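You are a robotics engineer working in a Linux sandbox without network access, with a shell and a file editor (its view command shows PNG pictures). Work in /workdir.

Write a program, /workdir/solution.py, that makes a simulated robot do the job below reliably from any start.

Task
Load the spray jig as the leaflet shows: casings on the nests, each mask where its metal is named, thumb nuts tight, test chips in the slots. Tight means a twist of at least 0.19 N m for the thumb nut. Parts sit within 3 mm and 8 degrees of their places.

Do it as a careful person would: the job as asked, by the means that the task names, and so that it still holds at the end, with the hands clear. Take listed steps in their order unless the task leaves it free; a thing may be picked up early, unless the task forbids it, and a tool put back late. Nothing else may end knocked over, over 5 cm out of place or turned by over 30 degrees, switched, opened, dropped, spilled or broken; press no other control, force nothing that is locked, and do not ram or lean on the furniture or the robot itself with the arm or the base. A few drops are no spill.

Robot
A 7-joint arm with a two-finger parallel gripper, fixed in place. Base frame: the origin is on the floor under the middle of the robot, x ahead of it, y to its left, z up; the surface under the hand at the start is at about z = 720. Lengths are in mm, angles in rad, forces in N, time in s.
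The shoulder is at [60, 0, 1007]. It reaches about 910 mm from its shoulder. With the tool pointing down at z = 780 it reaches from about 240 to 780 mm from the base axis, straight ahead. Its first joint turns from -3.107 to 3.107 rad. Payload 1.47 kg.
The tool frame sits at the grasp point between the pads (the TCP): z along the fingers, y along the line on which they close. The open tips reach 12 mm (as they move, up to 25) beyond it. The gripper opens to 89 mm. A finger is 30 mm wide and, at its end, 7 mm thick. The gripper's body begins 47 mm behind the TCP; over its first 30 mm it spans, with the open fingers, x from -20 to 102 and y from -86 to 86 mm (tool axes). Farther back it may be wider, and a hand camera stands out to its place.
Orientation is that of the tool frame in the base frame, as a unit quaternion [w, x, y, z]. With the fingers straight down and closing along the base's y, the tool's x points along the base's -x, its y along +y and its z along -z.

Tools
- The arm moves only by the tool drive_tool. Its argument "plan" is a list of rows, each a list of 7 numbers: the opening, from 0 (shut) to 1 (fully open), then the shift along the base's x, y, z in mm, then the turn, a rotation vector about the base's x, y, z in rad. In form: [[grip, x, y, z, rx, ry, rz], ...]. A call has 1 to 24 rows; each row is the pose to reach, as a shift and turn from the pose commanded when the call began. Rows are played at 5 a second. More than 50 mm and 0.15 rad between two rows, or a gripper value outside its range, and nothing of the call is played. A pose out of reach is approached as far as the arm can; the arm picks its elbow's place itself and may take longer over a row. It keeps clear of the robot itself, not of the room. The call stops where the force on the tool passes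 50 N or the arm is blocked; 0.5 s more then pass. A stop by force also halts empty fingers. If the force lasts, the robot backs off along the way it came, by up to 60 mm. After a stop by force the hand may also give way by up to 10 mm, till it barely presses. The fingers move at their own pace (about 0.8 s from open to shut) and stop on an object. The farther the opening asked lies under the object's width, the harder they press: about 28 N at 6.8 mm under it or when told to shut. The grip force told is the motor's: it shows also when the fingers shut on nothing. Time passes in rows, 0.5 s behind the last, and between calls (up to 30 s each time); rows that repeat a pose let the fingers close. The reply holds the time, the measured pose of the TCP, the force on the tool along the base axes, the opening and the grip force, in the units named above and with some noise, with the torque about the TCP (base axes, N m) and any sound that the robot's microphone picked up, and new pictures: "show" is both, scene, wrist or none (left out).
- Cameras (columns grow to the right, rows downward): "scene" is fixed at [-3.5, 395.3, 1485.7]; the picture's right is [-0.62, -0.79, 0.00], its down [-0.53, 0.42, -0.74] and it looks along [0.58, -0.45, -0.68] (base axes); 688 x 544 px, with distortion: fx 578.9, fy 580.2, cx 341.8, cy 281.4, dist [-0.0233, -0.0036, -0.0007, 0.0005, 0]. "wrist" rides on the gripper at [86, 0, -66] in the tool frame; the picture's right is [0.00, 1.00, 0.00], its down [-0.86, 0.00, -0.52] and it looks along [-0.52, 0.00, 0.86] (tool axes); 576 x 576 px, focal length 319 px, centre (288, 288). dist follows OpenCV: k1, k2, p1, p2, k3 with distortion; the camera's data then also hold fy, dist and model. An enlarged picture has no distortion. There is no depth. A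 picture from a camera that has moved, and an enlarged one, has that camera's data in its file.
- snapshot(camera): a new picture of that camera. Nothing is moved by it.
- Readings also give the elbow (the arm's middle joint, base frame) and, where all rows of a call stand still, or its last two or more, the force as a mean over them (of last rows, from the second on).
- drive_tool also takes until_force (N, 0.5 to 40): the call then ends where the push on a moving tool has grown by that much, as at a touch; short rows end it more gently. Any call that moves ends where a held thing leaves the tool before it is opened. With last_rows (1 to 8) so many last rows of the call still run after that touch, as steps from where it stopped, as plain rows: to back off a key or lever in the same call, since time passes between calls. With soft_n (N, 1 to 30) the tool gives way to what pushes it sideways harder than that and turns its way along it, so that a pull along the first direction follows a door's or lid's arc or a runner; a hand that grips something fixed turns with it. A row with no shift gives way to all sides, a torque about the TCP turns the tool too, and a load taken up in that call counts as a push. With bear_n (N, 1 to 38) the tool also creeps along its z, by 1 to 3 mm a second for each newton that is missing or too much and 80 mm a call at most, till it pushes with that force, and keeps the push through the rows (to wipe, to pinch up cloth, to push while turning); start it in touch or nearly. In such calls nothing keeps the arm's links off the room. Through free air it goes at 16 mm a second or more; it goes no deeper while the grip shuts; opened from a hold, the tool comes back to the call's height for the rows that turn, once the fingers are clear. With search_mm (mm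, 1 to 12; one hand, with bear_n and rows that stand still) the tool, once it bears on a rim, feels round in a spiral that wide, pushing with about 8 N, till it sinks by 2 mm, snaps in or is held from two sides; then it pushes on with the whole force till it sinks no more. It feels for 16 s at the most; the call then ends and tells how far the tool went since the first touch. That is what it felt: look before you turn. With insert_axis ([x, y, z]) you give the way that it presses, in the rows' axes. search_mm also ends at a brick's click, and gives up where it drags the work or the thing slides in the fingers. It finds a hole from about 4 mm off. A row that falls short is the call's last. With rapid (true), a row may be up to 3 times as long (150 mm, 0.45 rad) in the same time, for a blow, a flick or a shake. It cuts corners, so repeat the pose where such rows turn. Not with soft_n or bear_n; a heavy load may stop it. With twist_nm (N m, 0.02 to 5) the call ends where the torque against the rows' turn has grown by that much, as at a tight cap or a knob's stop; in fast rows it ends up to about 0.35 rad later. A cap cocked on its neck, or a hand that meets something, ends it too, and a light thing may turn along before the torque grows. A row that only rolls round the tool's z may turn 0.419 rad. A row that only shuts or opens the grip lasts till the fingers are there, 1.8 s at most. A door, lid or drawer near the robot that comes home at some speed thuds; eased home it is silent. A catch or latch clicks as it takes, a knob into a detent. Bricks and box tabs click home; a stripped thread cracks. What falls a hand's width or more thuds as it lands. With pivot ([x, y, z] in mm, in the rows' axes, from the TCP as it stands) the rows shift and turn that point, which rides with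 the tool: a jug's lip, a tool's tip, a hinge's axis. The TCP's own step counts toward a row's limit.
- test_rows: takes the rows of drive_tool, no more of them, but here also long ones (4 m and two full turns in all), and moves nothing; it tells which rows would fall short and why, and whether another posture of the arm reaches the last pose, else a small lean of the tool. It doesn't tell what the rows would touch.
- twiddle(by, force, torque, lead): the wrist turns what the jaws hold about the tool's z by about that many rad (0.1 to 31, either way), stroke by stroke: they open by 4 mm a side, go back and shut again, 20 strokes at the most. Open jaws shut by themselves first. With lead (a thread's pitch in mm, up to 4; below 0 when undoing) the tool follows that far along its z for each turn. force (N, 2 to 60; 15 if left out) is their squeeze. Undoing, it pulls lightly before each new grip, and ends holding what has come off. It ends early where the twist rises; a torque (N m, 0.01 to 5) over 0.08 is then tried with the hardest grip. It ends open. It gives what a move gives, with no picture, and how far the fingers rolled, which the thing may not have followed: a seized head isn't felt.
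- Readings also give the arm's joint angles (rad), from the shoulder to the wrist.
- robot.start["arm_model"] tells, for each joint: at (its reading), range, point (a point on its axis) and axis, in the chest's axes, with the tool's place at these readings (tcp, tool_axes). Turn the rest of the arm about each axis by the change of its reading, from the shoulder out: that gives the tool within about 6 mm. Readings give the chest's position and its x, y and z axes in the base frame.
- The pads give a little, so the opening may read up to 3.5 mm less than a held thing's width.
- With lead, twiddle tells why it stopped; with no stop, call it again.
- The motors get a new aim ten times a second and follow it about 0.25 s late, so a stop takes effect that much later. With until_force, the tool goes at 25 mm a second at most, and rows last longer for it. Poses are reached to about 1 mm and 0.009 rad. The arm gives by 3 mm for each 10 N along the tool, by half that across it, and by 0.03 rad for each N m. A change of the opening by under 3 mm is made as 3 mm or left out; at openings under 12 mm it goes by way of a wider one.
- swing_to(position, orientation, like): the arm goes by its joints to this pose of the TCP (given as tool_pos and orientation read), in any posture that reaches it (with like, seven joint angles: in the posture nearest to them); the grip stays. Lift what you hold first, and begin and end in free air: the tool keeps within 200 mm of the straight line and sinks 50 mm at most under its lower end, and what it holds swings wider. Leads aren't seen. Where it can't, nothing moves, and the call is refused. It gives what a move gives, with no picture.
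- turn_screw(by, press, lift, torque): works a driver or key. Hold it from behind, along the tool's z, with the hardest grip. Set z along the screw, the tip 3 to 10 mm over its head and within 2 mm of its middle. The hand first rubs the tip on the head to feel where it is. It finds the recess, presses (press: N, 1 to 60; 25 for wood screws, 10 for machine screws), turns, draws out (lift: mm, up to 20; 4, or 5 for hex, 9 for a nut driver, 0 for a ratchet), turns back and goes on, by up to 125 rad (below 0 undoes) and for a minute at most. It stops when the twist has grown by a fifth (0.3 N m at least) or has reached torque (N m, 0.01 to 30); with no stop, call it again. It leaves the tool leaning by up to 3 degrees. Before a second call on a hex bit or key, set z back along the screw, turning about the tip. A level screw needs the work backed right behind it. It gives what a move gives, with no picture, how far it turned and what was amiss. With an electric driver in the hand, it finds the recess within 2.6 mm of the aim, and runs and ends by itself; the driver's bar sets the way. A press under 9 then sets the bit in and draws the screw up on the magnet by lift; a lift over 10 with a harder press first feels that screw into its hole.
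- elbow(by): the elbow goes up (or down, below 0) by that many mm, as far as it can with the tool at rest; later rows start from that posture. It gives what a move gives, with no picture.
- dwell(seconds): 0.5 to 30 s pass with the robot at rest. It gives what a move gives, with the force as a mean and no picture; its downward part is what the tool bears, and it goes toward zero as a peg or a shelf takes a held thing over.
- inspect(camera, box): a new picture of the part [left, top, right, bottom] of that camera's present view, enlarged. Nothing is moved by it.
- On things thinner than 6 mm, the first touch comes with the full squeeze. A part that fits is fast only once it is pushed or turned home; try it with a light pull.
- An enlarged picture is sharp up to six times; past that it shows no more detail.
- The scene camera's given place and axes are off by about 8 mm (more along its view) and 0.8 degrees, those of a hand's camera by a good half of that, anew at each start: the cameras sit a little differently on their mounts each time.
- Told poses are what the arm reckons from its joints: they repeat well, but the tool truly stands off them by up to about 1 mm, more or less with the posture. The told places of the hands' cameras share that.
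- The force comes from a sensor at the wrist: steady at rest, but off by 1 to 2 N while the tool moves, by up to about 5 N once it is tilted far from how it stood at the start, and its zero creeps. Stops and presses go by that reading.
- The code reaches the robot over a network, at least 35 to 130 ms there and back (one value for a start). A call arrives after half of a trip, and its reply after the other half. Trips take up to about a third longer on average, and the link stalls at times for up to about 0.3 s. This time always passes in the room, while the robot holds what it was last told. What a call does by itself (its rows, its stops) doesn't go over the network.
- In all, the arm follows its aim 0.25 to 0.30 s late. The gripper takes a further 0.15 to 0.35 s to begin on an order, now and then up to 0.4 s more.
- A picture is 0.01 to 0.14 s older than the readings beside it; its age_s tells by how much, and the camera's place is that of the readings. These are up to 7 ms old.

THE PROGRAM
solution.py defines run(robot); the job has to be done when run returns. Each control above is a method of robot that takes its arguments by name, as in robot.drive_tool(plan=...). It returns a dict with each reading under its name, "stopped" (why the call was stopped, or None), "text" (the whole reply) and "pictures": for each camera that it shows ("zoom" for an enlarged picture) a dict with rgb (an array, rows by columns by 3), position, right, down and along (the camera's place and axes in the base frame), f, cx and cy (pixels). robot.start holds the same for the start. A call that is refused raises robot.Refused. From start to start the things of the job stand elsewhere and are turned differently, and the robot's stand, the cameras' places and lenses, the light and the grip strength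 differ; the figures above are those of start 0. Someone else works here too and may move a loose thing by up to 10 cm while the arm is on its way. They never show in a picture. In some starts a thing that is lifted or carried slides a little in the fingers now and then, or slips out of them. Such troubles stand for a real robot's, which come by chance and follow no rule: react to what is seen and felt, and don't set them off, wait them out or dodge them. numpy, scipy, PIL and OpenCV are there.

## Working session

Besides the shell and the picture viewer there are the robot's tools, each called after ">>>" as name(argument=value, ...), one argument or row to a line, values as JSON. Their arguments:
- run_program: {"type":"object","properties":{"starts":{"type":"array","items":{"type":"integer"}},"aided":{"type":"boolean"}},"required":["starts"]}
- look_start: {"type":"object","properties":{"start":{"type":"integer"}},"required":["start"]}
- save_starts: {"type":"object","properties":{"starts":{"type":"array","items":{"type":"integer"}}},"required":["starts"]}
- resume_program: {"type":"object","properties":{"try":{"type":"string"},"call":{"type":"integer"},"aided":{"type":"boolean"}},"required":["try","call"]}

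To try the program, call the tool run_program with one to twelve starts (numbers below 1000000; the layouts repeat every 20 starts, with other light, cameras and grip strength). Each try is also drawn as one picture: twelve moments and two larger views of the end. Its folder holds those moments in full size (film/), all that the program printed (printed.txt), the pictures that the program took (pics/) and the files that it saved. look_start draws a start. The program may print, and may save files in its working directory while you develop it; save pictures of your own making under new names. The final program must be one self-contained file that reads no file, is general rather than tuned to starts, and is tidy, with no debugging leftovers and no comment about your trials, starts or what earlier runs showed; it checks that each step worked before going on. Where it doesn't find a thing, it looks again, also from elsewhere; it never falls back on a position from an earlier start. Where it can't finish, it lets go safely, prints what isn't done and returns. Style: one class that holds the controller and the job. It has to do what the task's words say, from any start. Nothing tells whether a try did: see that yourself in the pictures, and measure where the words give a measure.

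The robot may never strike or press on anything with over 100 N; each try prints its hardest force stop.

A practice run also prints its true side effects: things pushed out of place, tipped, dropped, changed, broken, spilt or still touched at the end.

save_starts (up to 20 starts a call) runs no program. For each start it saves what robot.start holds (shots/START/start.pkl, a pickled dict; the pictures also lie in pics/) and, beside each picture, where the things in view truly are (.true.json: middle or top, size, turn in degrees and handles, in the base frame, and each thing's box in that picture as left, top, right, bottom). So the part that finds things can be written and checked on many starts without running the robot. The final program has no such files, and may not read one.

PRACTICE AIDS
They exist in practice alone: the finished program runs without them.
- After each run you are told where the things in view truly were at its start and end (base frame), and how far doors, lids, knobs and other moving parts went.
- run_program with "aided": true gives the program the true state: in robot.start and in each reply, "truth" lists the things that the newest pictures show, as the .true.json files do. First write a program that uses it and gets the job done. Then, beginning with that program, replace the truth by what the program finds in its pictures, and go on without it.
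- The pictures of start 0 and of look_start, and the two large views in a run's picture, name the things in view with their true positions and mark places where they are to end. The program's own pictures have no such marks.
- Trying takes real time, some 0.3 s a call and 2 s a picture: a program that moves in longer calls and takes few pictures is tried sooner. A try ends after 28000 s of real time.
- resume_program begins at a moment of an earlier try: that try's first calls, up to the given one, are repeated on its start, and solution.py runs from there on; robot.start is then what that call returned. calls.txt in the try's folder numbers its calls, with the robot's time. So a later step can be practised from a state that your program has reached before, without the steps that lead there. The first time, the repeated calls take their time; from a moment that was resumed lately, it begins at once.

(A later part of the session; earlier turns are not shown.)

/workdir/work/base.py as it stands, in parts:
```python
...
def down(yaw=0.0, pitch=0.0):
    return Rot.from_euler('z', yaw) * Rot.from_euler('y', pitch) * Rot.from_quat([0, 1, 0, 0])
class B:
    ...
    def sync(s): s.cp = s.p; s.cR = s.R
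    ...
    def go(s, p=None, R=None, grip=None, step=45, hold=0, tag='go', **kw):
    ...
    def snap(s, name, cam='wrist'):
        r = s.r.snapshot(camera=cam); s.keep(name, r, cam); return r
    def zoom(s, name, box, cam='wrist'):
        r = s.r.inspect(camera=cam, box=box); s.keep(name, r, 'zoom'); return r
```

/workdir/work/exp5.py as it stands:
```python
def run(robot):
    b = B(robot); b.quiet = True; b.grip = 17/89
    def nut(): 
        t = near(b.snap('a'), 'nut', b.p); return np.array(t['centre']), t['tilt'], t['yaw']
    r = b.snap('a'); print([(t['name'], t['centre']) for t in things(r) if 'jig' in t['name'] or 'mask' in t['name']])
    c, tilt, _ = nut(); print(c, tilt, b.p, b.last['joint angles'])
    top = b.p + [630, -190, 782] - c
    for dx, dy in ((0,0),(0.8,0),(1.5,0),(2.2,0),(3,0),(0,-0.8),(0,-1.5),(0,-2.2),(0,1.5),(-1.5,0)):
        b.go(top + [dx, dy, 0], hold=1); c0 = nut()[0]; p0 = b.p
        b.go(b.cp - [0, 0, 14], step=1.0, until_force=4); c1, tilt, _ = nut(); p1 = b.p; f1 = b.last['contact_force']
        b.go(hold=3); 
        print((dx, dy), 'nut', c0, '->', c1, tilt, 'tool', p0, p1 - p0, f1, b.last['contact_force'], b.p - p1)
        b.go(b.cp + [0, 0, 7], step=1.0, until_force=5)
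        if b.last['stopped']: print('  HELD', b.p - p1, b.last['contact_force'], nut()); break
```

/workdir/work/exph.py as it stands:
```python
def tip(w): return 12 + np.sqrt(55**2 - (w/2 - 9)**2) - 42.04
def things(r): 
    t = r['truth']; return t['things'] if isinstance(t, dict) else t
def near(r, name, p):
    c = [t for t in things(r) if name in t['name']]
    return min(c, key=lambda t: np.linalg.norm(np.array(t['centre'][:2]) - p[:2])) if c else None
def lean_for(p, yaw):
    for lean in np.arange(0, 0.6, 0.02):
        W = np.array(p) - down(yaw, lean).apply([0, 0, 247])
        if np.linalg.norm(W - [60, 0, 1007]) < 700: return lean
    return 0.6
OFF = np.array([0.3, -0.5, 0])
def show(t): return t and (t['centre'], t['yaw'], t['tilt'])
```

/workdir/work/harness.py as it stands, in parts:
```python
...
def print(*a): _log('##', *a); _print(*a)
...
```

>>> resume_program(
  try="011_start1",
  call=243,
  aided=true,
)

```text
start 1: the program ran to its end; ended at 339 s after 9 calls; force stops 0; side effects: spray nut0 is still touched; picture: runs/012_start1/film.png
truly, at the start (base frame, mm): white casing middle [725.0, 290.0, 735.0], turned -82.0 degrees; white casing middle [725.0, 220.0, 735.0], turned -100.0 degrees; white casing middle [655.0, 290.0, 735.0], turned -87.0 degrees; white casing middle [655.0, 220.0, 735.0], turned 82.0 degrees; white casing middle [585.0, 290.0, 735.0], turned 95.0 degrees; white casing middle [585.0, 220.0, 735.0], turned 86.0 degrees; brass spray mask middle [665.0, -402.0, 739.0], turned -88.0 degrees; steel spray mask middle [665.0, -487.0, 739.0], turned -92.0 degrees; copper spray mask middle [665.0, -317.0, 739.0], turned -89.0 degrees; test chip middle [510.0, 280.0, 751.0], turned -90.0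 degrees; test chip middle [510.0, 230.0, 751.0], turned -90.0 degrees; thumb nut middle [540.0, -315.0, 736.0], turned -90.0 degrees; thumb nut middle [540.0, -377.0, 736.0], turned -90.0 degrees; thumb nut middle [540.0, -439.0, 736.0], turned -90.0 degrees; spray jig middle [625.0, -105.0, 747.0], turned -90.0 degrees; spray jig board middle [625.0, -95.0, 733.0], turned -90.0 degrees
truly, at the end (base frame, mm): white casing middle [658.0, -190.0, 750.0], turned -90.0 degrees; white casing middle [658.0, -105.0, 750.0], turned -89.0 degrees; white casing middle [602.0, -20.0, 750.0], turned 90.0 degrees; white casing middle [603.0, -105.0, 750.0], turned 90.0 degrees; white casing middle [603.0, -190.0, 750.0], turned 90.0 degrees; brass spray mask middle [630.0, -20.0, 749.0], turned -90.0 degrees; steel spray mask middle [630.0, -105.0, 749.0], turned -90.0 degrees; copper spray mask middle [631.0, -190.0, 749.0], turned -90.0 degrees; test chip middle [510.0, 280.0, 751.0], turned -90.0 degrees; test chip middle [510.0, 230.0, 751.0], turned -90.0 degrees; thumb nut middle [630.0, -190.0, 774.0], turned -90.0 degrees; thumb nut middle [540.0, -377.0, 736.0], turned -90.0 degrees; thumb nut middle [540.0, -439.0, 736.0], turned -90.0 degrees; spray jig middle [625.0, -105.0, 747.0], turned -90.0 degrees; spray jig board middle [625.0, -95.0, 733.0], turned -90.0 degrees; leaflet middle [925.0, -96.0, 853.0], turned -86.0 degrees
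[('brass spray mask', [630.0, -20.0, 749.0]), ('steel spray mask', [630.0, -105.0, 749.0]), ('copper spray mask', [631.0, -190.0, 749.0]), ('spray jig', [625.0, -105.0, 747.0]), ('spray jig board', [625.0, -95.0, 733.0])]
[ 631. -190.  783.] 1 [ 631.3 -190.5  803.6] [-0.876, 0.768, 0.703, 1.62, -0.576, 0.97, 0.543]
go [ 630.1 -190.2  794.7] e [-0.2  0.3  6.1] [-0.51 -1.93  0.  ] F [0.4, -0.6, 0.1] op 25.2 27.3 t 336.1 stopped in row 10: the force on the tool changed by as much as was ask
(0, 0) nut [ 630. -190.  782.] -> [ 630. -190.  774.] 0 tool [ 630.2 -190.6  803.4] [-0.1  0.4 -8.7] [0.4, -0.6, 0.1] [0.6, -0.4, 0.0] [0. 0. 0.]
go [ 630.1 -190.   794.8] e [ 0.   0.2 -6.9] [0.51 1.93 0.  ] F [0.2, -0.3, -0.3] op 25.2 26.1 t 339.0 stopped in row 4: the force on the tool changed by as much as was aske
  HELD [0.  0.2 0.1] [0.2, -0.3, -0.3] (array([ 630., -190.,  774.]), 0, -90.0)
```

```bash
cd /workdir; sed -i 's/for dx, dy in (.*):/for dx, dy in ((4,0),(3,0),(0,-3),(2.2,0),(0,-2.2),(0,2.2),(-2.2,0),(0,-1.7),(1.7,0),(0,1.7),(-1.7,0),(0,-1.2),(1.2,0),(0,1.2),(-1.2,0),(0,-.7)):/' work/exp5.py; sed -i 's/        if not s.quiet or s.last\[.stopped.\]: s.log/        if not s.quiet: s.log/' work/base.py; cat work/base.py work/exph.py work/exp5.py > solution.py
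```

```text
(no output)
```

>>> resume_program(
  try="011_start1",
  call=243,
  aided=true,
)

```text
start 1: the program ran to its end; ended at 367 s after 33 calls; force stops 0; side effects: spray nut0 is still touched; picture: runs/013_start1/film.png
truly, at the start (base frame, mm): white casing middle [725.0, 290.0, 735.0], turned -82.0 degrees; white casing middle [725.0, 220.0, 735.0], turned -100.0 degrees; white casing middle [655.0, 290.0, 735.0], turned -87.0 degrees; white casing middle [655.0, 220.0, 735.0], turned 82.0 degrees; white casing middle [585.0, 290.0, 735.0], turned 95.0 degrees; white casing middle [585.0, 220.0, 735.0], turned 86.0 degrees; brass spray mask middle [665.0, -402.0, 739.0], turned -88.0 degrees; steel spray mask middle [665.0, -487.0, 739.0], turned -92.0 degrees; copper spray mask middle [665.0, -317.0, 739.0], turned -89.0 degrees; test chip middle [510.0, 280.0, 751.0], turned -90.0 degrees; test chip middle [510.0, 230.0, 751.0], turned -90.0 degrees; thumb nut middle [540.0, -315.0, 736.0], turned -90.0 degrees; thumb nut middle [540.0, -377.0, 736.0], turned -90.0 degrees; thumb nut middle [540.0, -439.0, 736.0], turned -90.0 degrees; spray jig middle [625.0, -105.0, 747.0], turned -90.0 degrees; spray jig board middle [625.0, -95.0, 733.0], turned -90.0 degrees
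truly, at the end (base frame, mm): white casing middle [658.0, -190.0, 750.0], turned -90.0 degrees; white casing middle [658.0, -105.0, 750.0], turned -89.0 degrees; white casing middle [602.0, -20.0, 750.0], turned 89.0 degrees; white casing middle [602.0, -105.0, 750.0], turned 90.0 degrees; white casing middle [603.0, -190.0, 750.0], turned 90.0 degrees; brass spray mask middle [630.0, -21.0, 749.0], turned -90.0 degrees; steel spray mask middle [630.0, -106.0, 749.0], turned -90.0 degrees; copper spray mask middle [630.0, -190.0, 749.0], turned -90.0 degrees; test chip middle [510.0, 280.0, 751.0], turned -90.0 degrees; test chip middle [510.0, 230.0, 751.0], turned -90.0 degrees; thumb nut middle [630.0, -191.0, 774.0], turned -110.0 degrees; thumb nut middle [540.0, -377.0, 736.0], turned -90.0 degrees; thumb nut middle [540.0, -439.0, 736.0], turned -90.0 degrees; spray jig middle [625.0, -105.0, 747.0], turned -90.0 degrees; spray jig board middle [625.0, -95.0, 733.0], turned -90.0 degrees; leaflet middle [925.0, -96.0, 853.0], turned -86.0 degrees
[('brass spray mask', [630.0, -20.0, 749.0]), ('steel spray mask', [630.0, -105.0, 749.0]), ('copper spray mask', [631.0, -190.0, 749.0]), ('spray jig', [625.0, -105.0, 747.0]), ('spray jig board', [625.0, -95.0, 733.0])]
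[ 631. -190.  783.] 1 [ 631.3 -190.5  803.6] [-0.876, 0.768, 0.703, 1.62, -0.576, 0.97, 0.543]
(4, 0) nut [ 634. -190.  782.] -> [ 634. -190.  775.] 1 tool [ 634.1 -190.6  802.7] [ 0.3  0.5 -7.3] [-0.1, -0.2, 0.4] [0.0, -0.3, 0.1] [0.1 0.  0. ]
(3, 0) nut [ 633. -191.  782.] -> [ 633. -190.  775.] 1 tool [ 633.4 -190.9  802.4] [-0.1  0.1 -7. ] [0.1, -0.3, 0.3] [-0.3, -0.2, -0.1] [ 0.  -0.1  0. ]
(0, -3) nut [ 630. -193.  781.] -> [ 630. -193.  775.] 1 tool [ 630.2 -193.3  802. ] [ 0.1 -0.2 -6.6] [0.4, -0.1, 0.2] [0.0, 0.1, -0.2] [0. 0. 0.]
(2.2, 0) nut [ 632. -190.  782.] -> [ 630. -190.  774.] 0 tool [ 632.2 -190.4  802.2] [-0.8 -0.7 -7.3] [-0.9, -1.5, -2.1] [-1.5, -2.0, -3.0] [0.  0.1 0.1]
(0, -2.2) nut [ 630. -191.  782.] -> [ 630. -190.  774.] 0 tool [ 631.3 -191.9  803.7] [ 0.   0.4 -8.3] [0.5, 0.5, 0.0] [2.3, 1.1, -0.6] [-0.1 -0.1  0. ]
  HELD [ 0.  -0.5  0.2] [0.5, 0.0, -0.2] (array([ 630., -191.,  774.]), 0, -110.0)
```

```bash
cd /workdir; cat > work/exp6.py <<'E'
def run(robot):
    b = B(robot); b.quiet = True; b.grip = 17/89
    def nut(): 
        t = near(b.snap('a'), 'nut', b.p); return np.array(t['centre']), t['tilt'], t['yaw']
    def st(tag): print(tag, b.p, b.last['contact_force'], b.last['ft_torque'], 'op', b.last['opening'], 'q7', b.last['joint angles'][6], b.last.get('stopped'), nut())
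    st('start'); b.zoom('z0', [208, 290, 368, 450])
    for by in (0.5, 1, 1, 2, 3):
        b.last = robot.twiddle(by=by, torque=0.15, lead=1.0); b.sync(); st(by); b.zoom('z0', [208, 290, 368, 450])
E
cat work/base.py work/exph.py work/exp6.py > solution.py
```

```text
(no output)
```

>>> resume_program(
  try="011_start1",
  call=248,
  aided=true,
)

```text
start 1: the program ran to its end; ended at 359 s after 17 calls; force stops 0; side effects: spray nut0 is still touched; picture: runs/014_start1/film.png
truly, at the start (base frame, mm): white casing middle [725.0, 290.0, 735.0], turned -82.0 degrees; white casing middle [725.0, 220.0, 735.0], turned -100.0 degrees; white casing middle [655.0, 290.0, 735.0], turned -87.0 degrees; white casing middle [655.0, 220.0, 735.0], turned 82.0 degrees; white casing middle [585.0, 290.0, 735.0], turned 95.0 degrees; white casing middle [585.0, 220.0, 735.0], turned 86.0 degrees; brass spray mask middle [665.0, -402.0, 739.0], turned -88.0 degrees; steel spray mask middle [665.0, -487.0, 739.0], turned -92.0 degrees; copper spray mask middle [665.0, -317.0, 739.0], turned -89.0 degrees; test chip middle [510.0, 280.0, 751.0], turned -90.0 degrees; test chip middle [510.0, 230.0, 751.0], turned -90.0 degrees; thumb nut middle [540.0, -315.0, 736.0], turned -90.0 degrees; thumb nut middle [540.0, -377.0, 736.0], turned -90.0 degrees; thumb nut middle [540.0, -439.0, 736.0], turned -90.0 degrees; spray jig middle [625.0, -105.0, 747.0], turned -90.0 degrees; spray jig board middle [625.0, -95.0, 733.0], turned -90.0 degrees
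truly, at the end (base frame, mm): white casing middle [658.0, -190.0, 750.0], turned -90.0 degrees; white casing middle [658.0, -105.0, 750.0], turned -89.0 degrees; white casing middle [602.0, -105.0, 750.0], turned 90.0 degrees; white casing middle [602.0, -190.0, 750.0], turned 90.0 degrees; brass spray mask middle [630.0, -20.0, 749.0], turned -90.0 degrees; steel spray mask middle [630.0, -105.0, 749.0], turned -90.0 degrees; copper spray mask middle [630.0, -190.0, 749.0], turned -90.0 degrees; test chip middle [510.0, 280.0, 751.0], turned -90.0 degrees; test chip middle [510.0, 230.0, 751.0], turned -90.0 degrees; thumb nut middle [652.0, -189.0, 770.0], turned 94.0 degrees; thumb nut middle [540.0, -377.0, 736.0], turned -90.0 degrees; spray jig middle [625.0, -105.0, 747.0], turned -90.0 degrees; spray jig board middle [625.0, -95.0, 733.0], turned -90.0 degrees; leaflet middle [925.0, -96.0, 853.0], turned -86.0 degrees
start [ 631.4 -191.9  794.6] [0.4, -1.3, -2.6] [0.0, 0.03, -0.01] op 24.0 q7 0.576 stopped in row 4: the force on the tool changed by as much as was asked; the commanded pose now lies on the row's line, as far along as the tool got (array([ 630., -190.,  774.]), 0, -100.0)
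0.5 [ 630.8 -190.7  798.6] [-0.1, -0.1, -0.1] [0.02, -0.01, -0.01] op 37.2 q7 0.962 None (array([ 628., -180.,  771.]), 47, -151.0)
1 [ 630.9 -190.6  798.2] [-0.1, -0.3, -0.1] [0.05, -0.02, 0.0] op 38.4 q7 1.765 None (array([ 637., -181.,  771.]), 47, 155.0)
1 [ 630.9 -190.7  798.2] [0.1, -0.2, -0.4] [0.03, 0.01, 0.0] op 38.1 q7 2.59 None (array([ 652., -190.,  770.]), 90, 90.0)
2 [ 630.1 -190.6  801.2] [0.1, -0.4, 0.3] [0.02, 0.01, -0.01] op 0.0 q7 2.59 the grip shut on nothing (array([ 651., -189.,  770.]), 85, 95.0)
3 [ 630.2 -190.6  801.2] [0.2, -0.1, -0.4] [0.03, 0.03, 0.0] op 0.0 q7 2.59 the jaws are shut, and hold nothing (array([ 652., -189.,  770.]), 88, 94.0)
```

```bash
cd /workdir; cat > work/exp7.py <<'E'
def run(robot):
    b = B(robot); b.quiet = True; b.grip = 17/89
    def nut(): 
        t = near(b.snap('a'), 'nut', b.p); return t['centre'], t['tilt'], t['yaw']
    def st(tag): print(tag, b.p, b.last['contact_force'], b.last['ft_torque'], 'op', b.last['opening'], 'q7', b.last['joint angles'][6], (b.last.get('stopped') or '')[:30], nut())
    top = np.array([630.3, -190.5, 800])
    for d in (1.5, 1.2, 0.9, 0.5):
        b.go(top + np.array([0.6, -0.8, 0]) * d, hold=1); st('top')
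        b.go(b.cp - [0, 0, 14], step=1.0, until_force=4); b.go(hold=2); st('down')
        b.go(b.cp + [0, 0, 5], step=1.0, until_force=4); st('pull')
        if b.last['stopped']: break
    for by in (0.5, 2, 5, 25, 25, 25):
        b.last = robot.twiddle(by=by, torque=0.15, lead=1.0); b.sync(); st(by); print(b.last['clock'], b.last.get('fingers rolled'), b.last.get('strokes'))
E
cat work/base.py work/exph.py work/exp7.py > solution.py
```

```text
(no output)
```

>>> resume_program(
  try="011_start1",
  call=243,
  aided=true,
)

```text
start 1: the program ran to its end; ended at 542 s after 40 calls; force stops 0; side effects: none; picture: runs/015_start1/film.png
truly, at the start (base frame, mm): white casing middle [725.0, 290.0, 735.0], turned -82.0 degrees; white casing middle [725.0, 220.0, 735.0], turned -100.0 degrees; white casing middle [655.0, 290.0, 735.0], turned -87.0 degrees; white casing middle [655.0, 220.0, 735.0], turned 82.0 degrees; white casing middle [585.0, 290.0, 735.0], turned 95.0 degrees; white casing middle [585.0, 220.0, 735.0], turned 86.0 degrees; brass spray mask middle [665.0, -402.0, 739.0], turned -88.0 degrees; steel spray mask middle [665.0, -487.0, 739.0], turned -92.0 degrees; copper spray mask middle [665.0, -317.0, 739.0], turned -89.0 degrees; test chip middle [510.0, 280.0, 751.0], turned -90.0 degrees; test chip middle [510.0, 230.0, 751.0], turned -90.0 degrees; thumb nut middle [540.0, -315.0, 736.0], turned -90.0 degrees; thumb nut middle [540.0, -377.0, 736.0], turned -90.0 degrees; thumb nut middle [540.0, -439.0, 736.0], turned -90.0 degrees; spray jig middle [625.0, -105.0, 747.0], turned -90.0 degrees; spray jig board middle [625.0, -95.0, 733.0], turned -90.0 degrees
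truly, at the end (base frame, mm): white casing middle [657.0, -190.0, 750.0], turned -90.0 degrees; white casing middle [658.0, -105.0, 750.0], turned -90.0 degrees; white casing middle [602.0, -20.0, 750.0], turned 89.0 degrees; white casing middle [602.0, -105.0, 750.0], turned 90.0 degrees; white casing middle [602.0, -190.0, 750.0], turned 90.0 degrees; brass spray mask middle [630.0, -21.0, 749.0], turned -90.0 degrees; steel spray mask middle [630.0, -106.0, 749.0], turned -90.0 degrees; copper spray mask middle [630.0, -190.0, 749.0], turned -90.0 degrees; test chip middle [510.0, 280.0, 751.0], turned -90.0 degrees; test chip middle [510.0, 230.0, 751.0], turned -90.0 degrees; thumb nut middle [630.0, -190.0, 768.0], turned -144.0 degrees; thumb nut middle [540.0, -377.0, 736.0], turned -90.0 degrees; thumb nut middle [540.0, -439.0, 736.0], turned -90.0 degrees; spray jig middle [625.0, -105.0, 747.0], turned -90.0 degrees; spray jig board middle [625.0, -95.0, 733.0], turned -90.0 degrees; leaflet middle [925.0, -96.0, 853.0], turned -86.0 degrees
top [ 631.2 -191.6  800.6] [0.0, -0.2, 0.0] [0.03, -0.01, 0.0] op 25.5 q7 0.541  ([631.0, -191.0, 780.0], 1, -87.0)
down [ 631.1 -191.4  794.9] [0.0, 0.0, 0.1] [0.02, -0.03, 0.0] op 24.3 q7 0.545  ([630.0, -190.0, 775.0], 5, -98.0)
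pull [ 631.2 -191.5  800.5] [-0.1, -0.1, -0.2] [0.02, -0.01, 0.0] op 24.3 q7 0.539  ([630.0, -190.0, 780.0], 5, -98.0)
top [ 631.1 -191.4  800.2] [0.0, -0.3, -0.2] [0.04, 0.01, 0.0] op 24.3 q7 0.541  ([630.0, -190.0, 780.0], 5, -98.0)
down [ 631.  -191.3  795. ] [0.0, -0.2, -0.1] [0.05, -0.01, 0.0] op 24.3 q7 0.543  ([630.0, -190.0, 775.0], 5, -98.0)
pull [ 631.1 -191.4  800. ] [0.0, 0.0, -0.3] [0.0, -0.01, 0.0] op 24.3 q7 0.539  ([630.0, -190.0, 780.0], 5, -98.0)
top [ 631.1 -191.3  800. ] [0.0, -0.2, -0.5] [0.03, -0.01, 0.0] op 24.3 q7 0.538  ([630.0, -190.0, 780.0], 5, -98.0)
down [ 631.2 -191.4  794.7] [0.5, 0.0, 0.0] [0.03, 0.0, 0.0] op 24.3 q7 0.541  ([630.0, -190.0, 775.0], 5, -98.0)
pull [ 630.7 -191.7  800.4] [-0.1, 0.0, -0.2] [0.0, -0.02, 0.0] op 24.3 q7 0.536  ([629.0, -191.0, 780.0], 5, -98.0)
top [ 629.8 -191.1  800.3] [-0.2, -0.2, -0.4] [0.04, -0.03, 0.0] op 24.3 q7 0.538  ([629.0, -190.0, 780.0], 5, -98.0)
down [ 630.7 -191.4  794.8] [0.4, -0.1, 0.0] [0.03, 0.02, 0.0] op 24.0 q7 0.539  ([629.0, -190.0, 774.0], 5, -98.0)
pull [ 630.6 -191.1  799.4] [0.3, -0.2, -0.3] [0.04, 0.04, 0.0] op 24.0 q7 0.536  ([629.0, -190.0, 779.0], 5, -98.0)
0.5 [ 630.4 -191.4  799.8] [0.2, 0.0, -0.1] [0.0, 0.02, 0.0] op 37.2 q7 0.918  ([630.0, -190.0, 774.0], 0, -119.0)
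361.9 0.506 1
2 [ 628.3 -190.5  799.5] [0.3, -0.2, -0.3] [0.04, 0.04, 0.0] op 37.5 q7 2.595  ([630.0, -190.0, 773.0], 0, 125.0)
369.8 2.007 2
5 [ 629.5 -190.4  799.2] [0.2, -0.3, -0.1] [0.05, 0.03, 0.0] op 37.2 q7 1.34  ([630.0, -190.0, 773.0], 0, -166.0)
397.1 4.992 3
25 [ 629.2 -190.   796. ] [0.4, 0.1, -0.3] [-0.01, 0.05, 0.0] op 37.2 q7 2.843  ([630.0, -190.0, 770.0], 0, -86.0)
460.6 17.453 7
25 [ 630.  -190.4  794.4] [0.3, -0.4, -0.2] [0.06, 0.04, 0.0] op 37.2 q7 0.136 the twist at the wrist rose to ([630.0, -190.0, 768.0], 0, -142.0)
529.4 13.265 7
25 [ 630.  -190.4  794.5] [0.0, -0.1, -0.3] [0.02, 0.0, 0.0] op 37.2 q7 0.161 the twist at the wrist rose to ([630.0, -190.0, 768.0], 0, -144.0)
541.6 0.017 2
```

```bash
cd /workdir; cat > work/exp8.py <<'E'
def run(robot):
    b = B(robot); b.quiet = True; b.grip = 17/89
    def nut(): 
        t = near(b.snap('a'), 'nut', b.p); return t['centre'], t['tilt'], t['yaw']
    def st(tag): print(tag, b.p, (b.R*down(0).inv()).as_euler('zyx',degrees=True), b.last['contact_force'], b.last['ft_torque'], 'op', b.last['opening'], (b.last.get('stopped') or '')[:30], nut())
    st('start')
    b.go(hold=8, soft_n=1, bear_n=4); st('soft')
    b.go(hold=8, soft_n=1, bear_n=4); st('soft')
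    b.go(R=Rot.from_euler('z', -0.8) * b.cR, soft_n=1, bear_n=4); st('turn')
    b.go(b.cp + [0, 0, 5], step=1.0, until_force=7); st('pull')
    for by in (0.5, 2):
        b.last = robot.twiddle(by=by, torque=0.15, lead=1.0); b.sync(); st(by)
E
cat work/base.py work/exph.py work/exp8.py > solution.py
```

```text
(no output)
```

>>> resume_program(
  try="011_start1",
  call=248,
  aided=true,
)

```text
start 1: the program ran to its end; ended at 365 s after 13 calls; force stops 0; side effects: none; picture: runs/016_start1/film.png
truly, at the start (base frame, mm): white casing middle [725.0, 290.0, 735.0], turned -82.0 degrees; white casing middle [725.0, 220.0, 735.0], turned -100.0 degrees; white casing middle [655.0, 290.0, 735.0], turned -87.0 degrees; white casing middle [655.0, 220.0, 735.0], turned 82.0 degrees; white casing middle [585.0, 290.0, 735.0], turned 95.0 degrees; white casing middle [585.0, 220.0, 735.0], turned 86.0 degrees; brass spray mask middle [665.0, -402.0, 739.0], turned -88.0 degrees; steel spray mask middle [665.0, -487.0, 739.0], turned -92.0 degrees; copper spray mask middle [665.0, -317.0, 739.0], turned -89.0 degrees; test chip middle [510.0, 280.0, 751.0], turned -90.0 degrees; test chip middle [510.0, 230.0, 751.0], turned -90.0 degrees; thumb nut middle [540.0, -315.0, 736.0], turned -90.0 degrees; thumb nut middle [540.0, -377.0, 736.0], turned -90.0 degrees; thumb nut middle [540.0, -439.0, 736.0], turned -90.0 degrees; spray jig middle [625.0, -105.0, 747.0], turned -90.0 degrees; spray jig board middle [625.0, -95.0, 733.0], turned -90.0 degrees
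truly, at the end (base frame, mm): white casing middle [658.0, -20.0, 750.0], turned -90.0 degrees; white casing middle [658.0, -105.0, 750.0], turned -89.0 degrees; white casing middle [602.0, -105.0, 750.0], turned 90.0 degrees; white casing middle [602.0, -190.0, 750.0], turned 90.0 degrees; brass spray mask middle [630.0, -21.0, 749.0], turned -90.0 degrees; steel spray mask middle [630.0, -105.0, 749.0], turned -90.0 degrees; copper spray mask middle [630.0, -190.0, 749.0], turned -90.0 degrees; test chip middle [510.0, 280.0, 751.0], turned -90.0 degrees; test chip middle [510.0, 230.0, 751.0], turned -90.0 degrees; thumb nut middle [630.0, -190.0, 773.0], turned 72.0 degrees; thumb nut middle [540.0, -377.0, 736.0], turned -90.0 degrees; spray jig middle [625.0, -105.0, 747.0], turned -90.0 degrees; spray jig board middle [625.0, -95.0, 733.0], turned -90.0 degrees; leaflet middle [925.0, -96.0, 853.0], turned -86.0 degrees
start [ 631.4 -191.9  794.6] [147.96  -1.18   0.38] [0.4, -1.3, -2.6] [0.0, 0.03, -0.01] op 24.0 stopped in row 4: the force on ([630.0, -190.0, 774.0], 0, -100.0)
soft [ 631.6 -191.7  794.6] [148.07  -1.43   0.42] [-1.0, -0.7, 4.7] [0.05, 0.08, 0.0] op 24.0  ([630.0, -190.0, 774.0], 0, -100.0)
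soft [ 631.6 -191.7  794.6] [148.07  -1.43   0.42] [-1.0, -0.4, 4.7] [0.01, 0.07, 0.0] op 24.0  ([630.0, -190.0, 774.0], 0, -100.0)
turn [ 629.7 -192.1  794.4] [102.17  -1.32  -0.92] [-1.7, -0.9, 4.3] [-0.02, 0.14, 0.02] op 24.0  ([630.0, -190.0, 774.0], 0, -146.0)
pull [ 629.7 -192.1  794.4] [102.17  -1.32  -0.92] [0.4, -1.0, -0.3] [-0.04, -0.02, -0.02] op 24.0 stopped in row 5: the force on ([630.0, -190.0, 774.0], 0, -146.0)
0.5 [ 629.4 -192.1  794.4] [73.57 -1.21 -0.67] [-0.2, -0.4, -0.2] [0.06, -0.04, 0.0] op 37.2  ([630.0, -190.0, 774.0], 0, -175.0)
2 [ 629.5 -190.1  793.8] [19.45 -1.34 -0.35] [0.1, -0.2, -0.2] [0.03, 0.02, 0.0] op 36.9  ([630.0, -190.0, 773.0], 0, 72.0)
```

```bash
cd /workdir; cat > work/exp9.py <<'E'
def run(robot):
    b = B(robot); b.quiet = True; b.grip = 36/89
    def nut(): 
        t = near(b.snap('a'), 'nut', b.p); return t['centre'], t['tilt'], t['yaw']
    b.go([540.3, -315.5, 790], down(np.pi-0.6)); b.go([540.3, -315.5, 756.5], step=5, hold=1)
    for a in range(0, 50, 5):
        b.go(R=down(np.pi + np.radians(a - 45)), hold=1); y0 = nut()
        b.go(grip=17/89, hold=2); o = b.last['opening'], b.last['gripper_force']; y1 = nut()
        print(a - 45, y0, o, y1); 
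        if a in (0, 15): b.zoom(f'z{a}', [228, 310, 348, 430])
        b.go(grip=36/89, hold=2)
E
cat work/base.py work/exph.py work/exp9.py > solution.py
```

```text
(no output)
```

>>> resume_program(
  try="011_start1",
  call=232,
  aided=true,
)

```text
start 1: the program ran to its end; ended at 370 s after 54 calls; force stops 0; side effects: none; picture: runs/017_start1/film.png
truly, at the start (base frame, mm): white casing middle [725.0, 290.0, 735.0], turned -82.0 degrees; white casing middle [725.0, 220.0, 735.0], turned -100.0 degrees; white casing middle [655.0, 290.0, 735.0], turned -87.0 degrees; white casing middle [655.0, 220.0, 735.0], turned 82.0 degrees; white casing middle [585.0, 290.0, 735.0], turned 95.0 degrees; white casing middle [585.0, 220.0, 735.0], turned 86.0 degrees; brass spray mask middle [665.0, -402.0, 739.0], turned -88.0 degrees; steel spray mask middle [665.0, -487.0, 739.0], turned -92.0 degrees; copper spray mask middle [665.0, -317.0, 739.0], turned -89.0 degrees; test chip middle [510.0, 280.0, 751.0], turned -90.0 degrees; test chip middle [510.0, 230.0, 751.0], turned -90.0 degrees; thumb nut middle [540.0, -315.0, 736.0], turned -90.0 degrees; thumb nut middle [540.0, -377.0, 736.0], turned -90.0 degrees; thumb nut middle [540.0, -439.0, 736.0], turned -90.0 degrees; spray jig middle [625.0, -105.0, 747.0], turned -90.0 degrees; spray jig board middle [625.0, -95.0, 733.0], turned -90.0 degrees
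truly, at the end (base frame, mm): white casing middle [658.0, -190.0, 750.0], turned -90.0 degrees; white casing middle [658.0, -105.0, 750.0], turned -89.0 degrees; white casing middle [603.0, -105.0, 750.0], turned 90.0 degrees; white casing middle [603.0, -190.0, 750.0], turned 90.0 degrees; brass spray mask middle [630.0, -20.0, 749.0], turned -90.0 degrees; steel spray mask middle [630.0, -105.0, 749.0], turned -90.0 degrees; copper spray mask middle [631.0, -190.0, 749.0], turned -90.0 degrees; test chip middle [510.0, 280.0, 751.0], turned -90.0 degrees; test chip middle [510.0, 230.0, 751.0], turned -90.0 degrees; thumb nut middle [539.0, -316.0, 736.0], turned -80.0 degrees; thumb nut middle [540.0, -377.0, 736.0], turned -90.0 degrees; thumb nut middle [540.0, -439.0, 736.0], turned -90.0 degrees; spray jig middle [625.0, -105.0, 747.0], turned -90.0 degrees; spray jig board middle [625.0, -95.0, 733.0], turned -90.0 degrees; leaflet middle [925.0, -96.0, 853.0], turned -86.0 degrees
-45 ([540.0, -315.0, 736.0], 0, -90.0) (26.1, 23.1) ([540.0, -315.0, 736.0], 0, -90.0)
-40 ([540.0, -315.0, 736.0], 0, -90.0) (26.1, 27.1) ([540.0, -315.0, 736.0], 1, -90.0)
-35 ([540.0, -315.0, 736.0], 0, -90.0) (25.2, 27.7) ([540.0, -315.0, 737.0], 1, -92.0)
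-30 ([540.0, -314.0, 736.0], 0, -92.0) (24.0, 27.1) ([540.0, -315.0, 737.0], 1, -96.0)
-25 ([540.0, -315.0, 736.0], 0, -96.0) (24.0, 27.4) ([540.0, -315.0, 737.0], 1, -93.0)
-20 ([540.0, -315.0, 736.0], 0, -93.0) (24.0, 27.4) ([539.0, -315.0, 736.0], 1, -87.0)
-15 ([539.0, -315.0, 736.0], 0, -87.0) (24.3, 27.2) ([539.0, -315.0, 736.0], 1, -85.0)
-10 ([539.0, -314.0, 736.0], 0, -85.0) (24.9, 27.5) ([539.0, -315.0, 737.0], 1, -83.0)
-5 ([539.0, -315.0, 736.0], 0, -83.0) (25.2, 27.2) ([539.0, -315.0, 737.0], 1, -81.0)
0 ([539.0, -316.0, 736.0], 0, -81.0) (25.5, 27.8) ([539.0, -315.0, 737.0], 1, -80.0)
```

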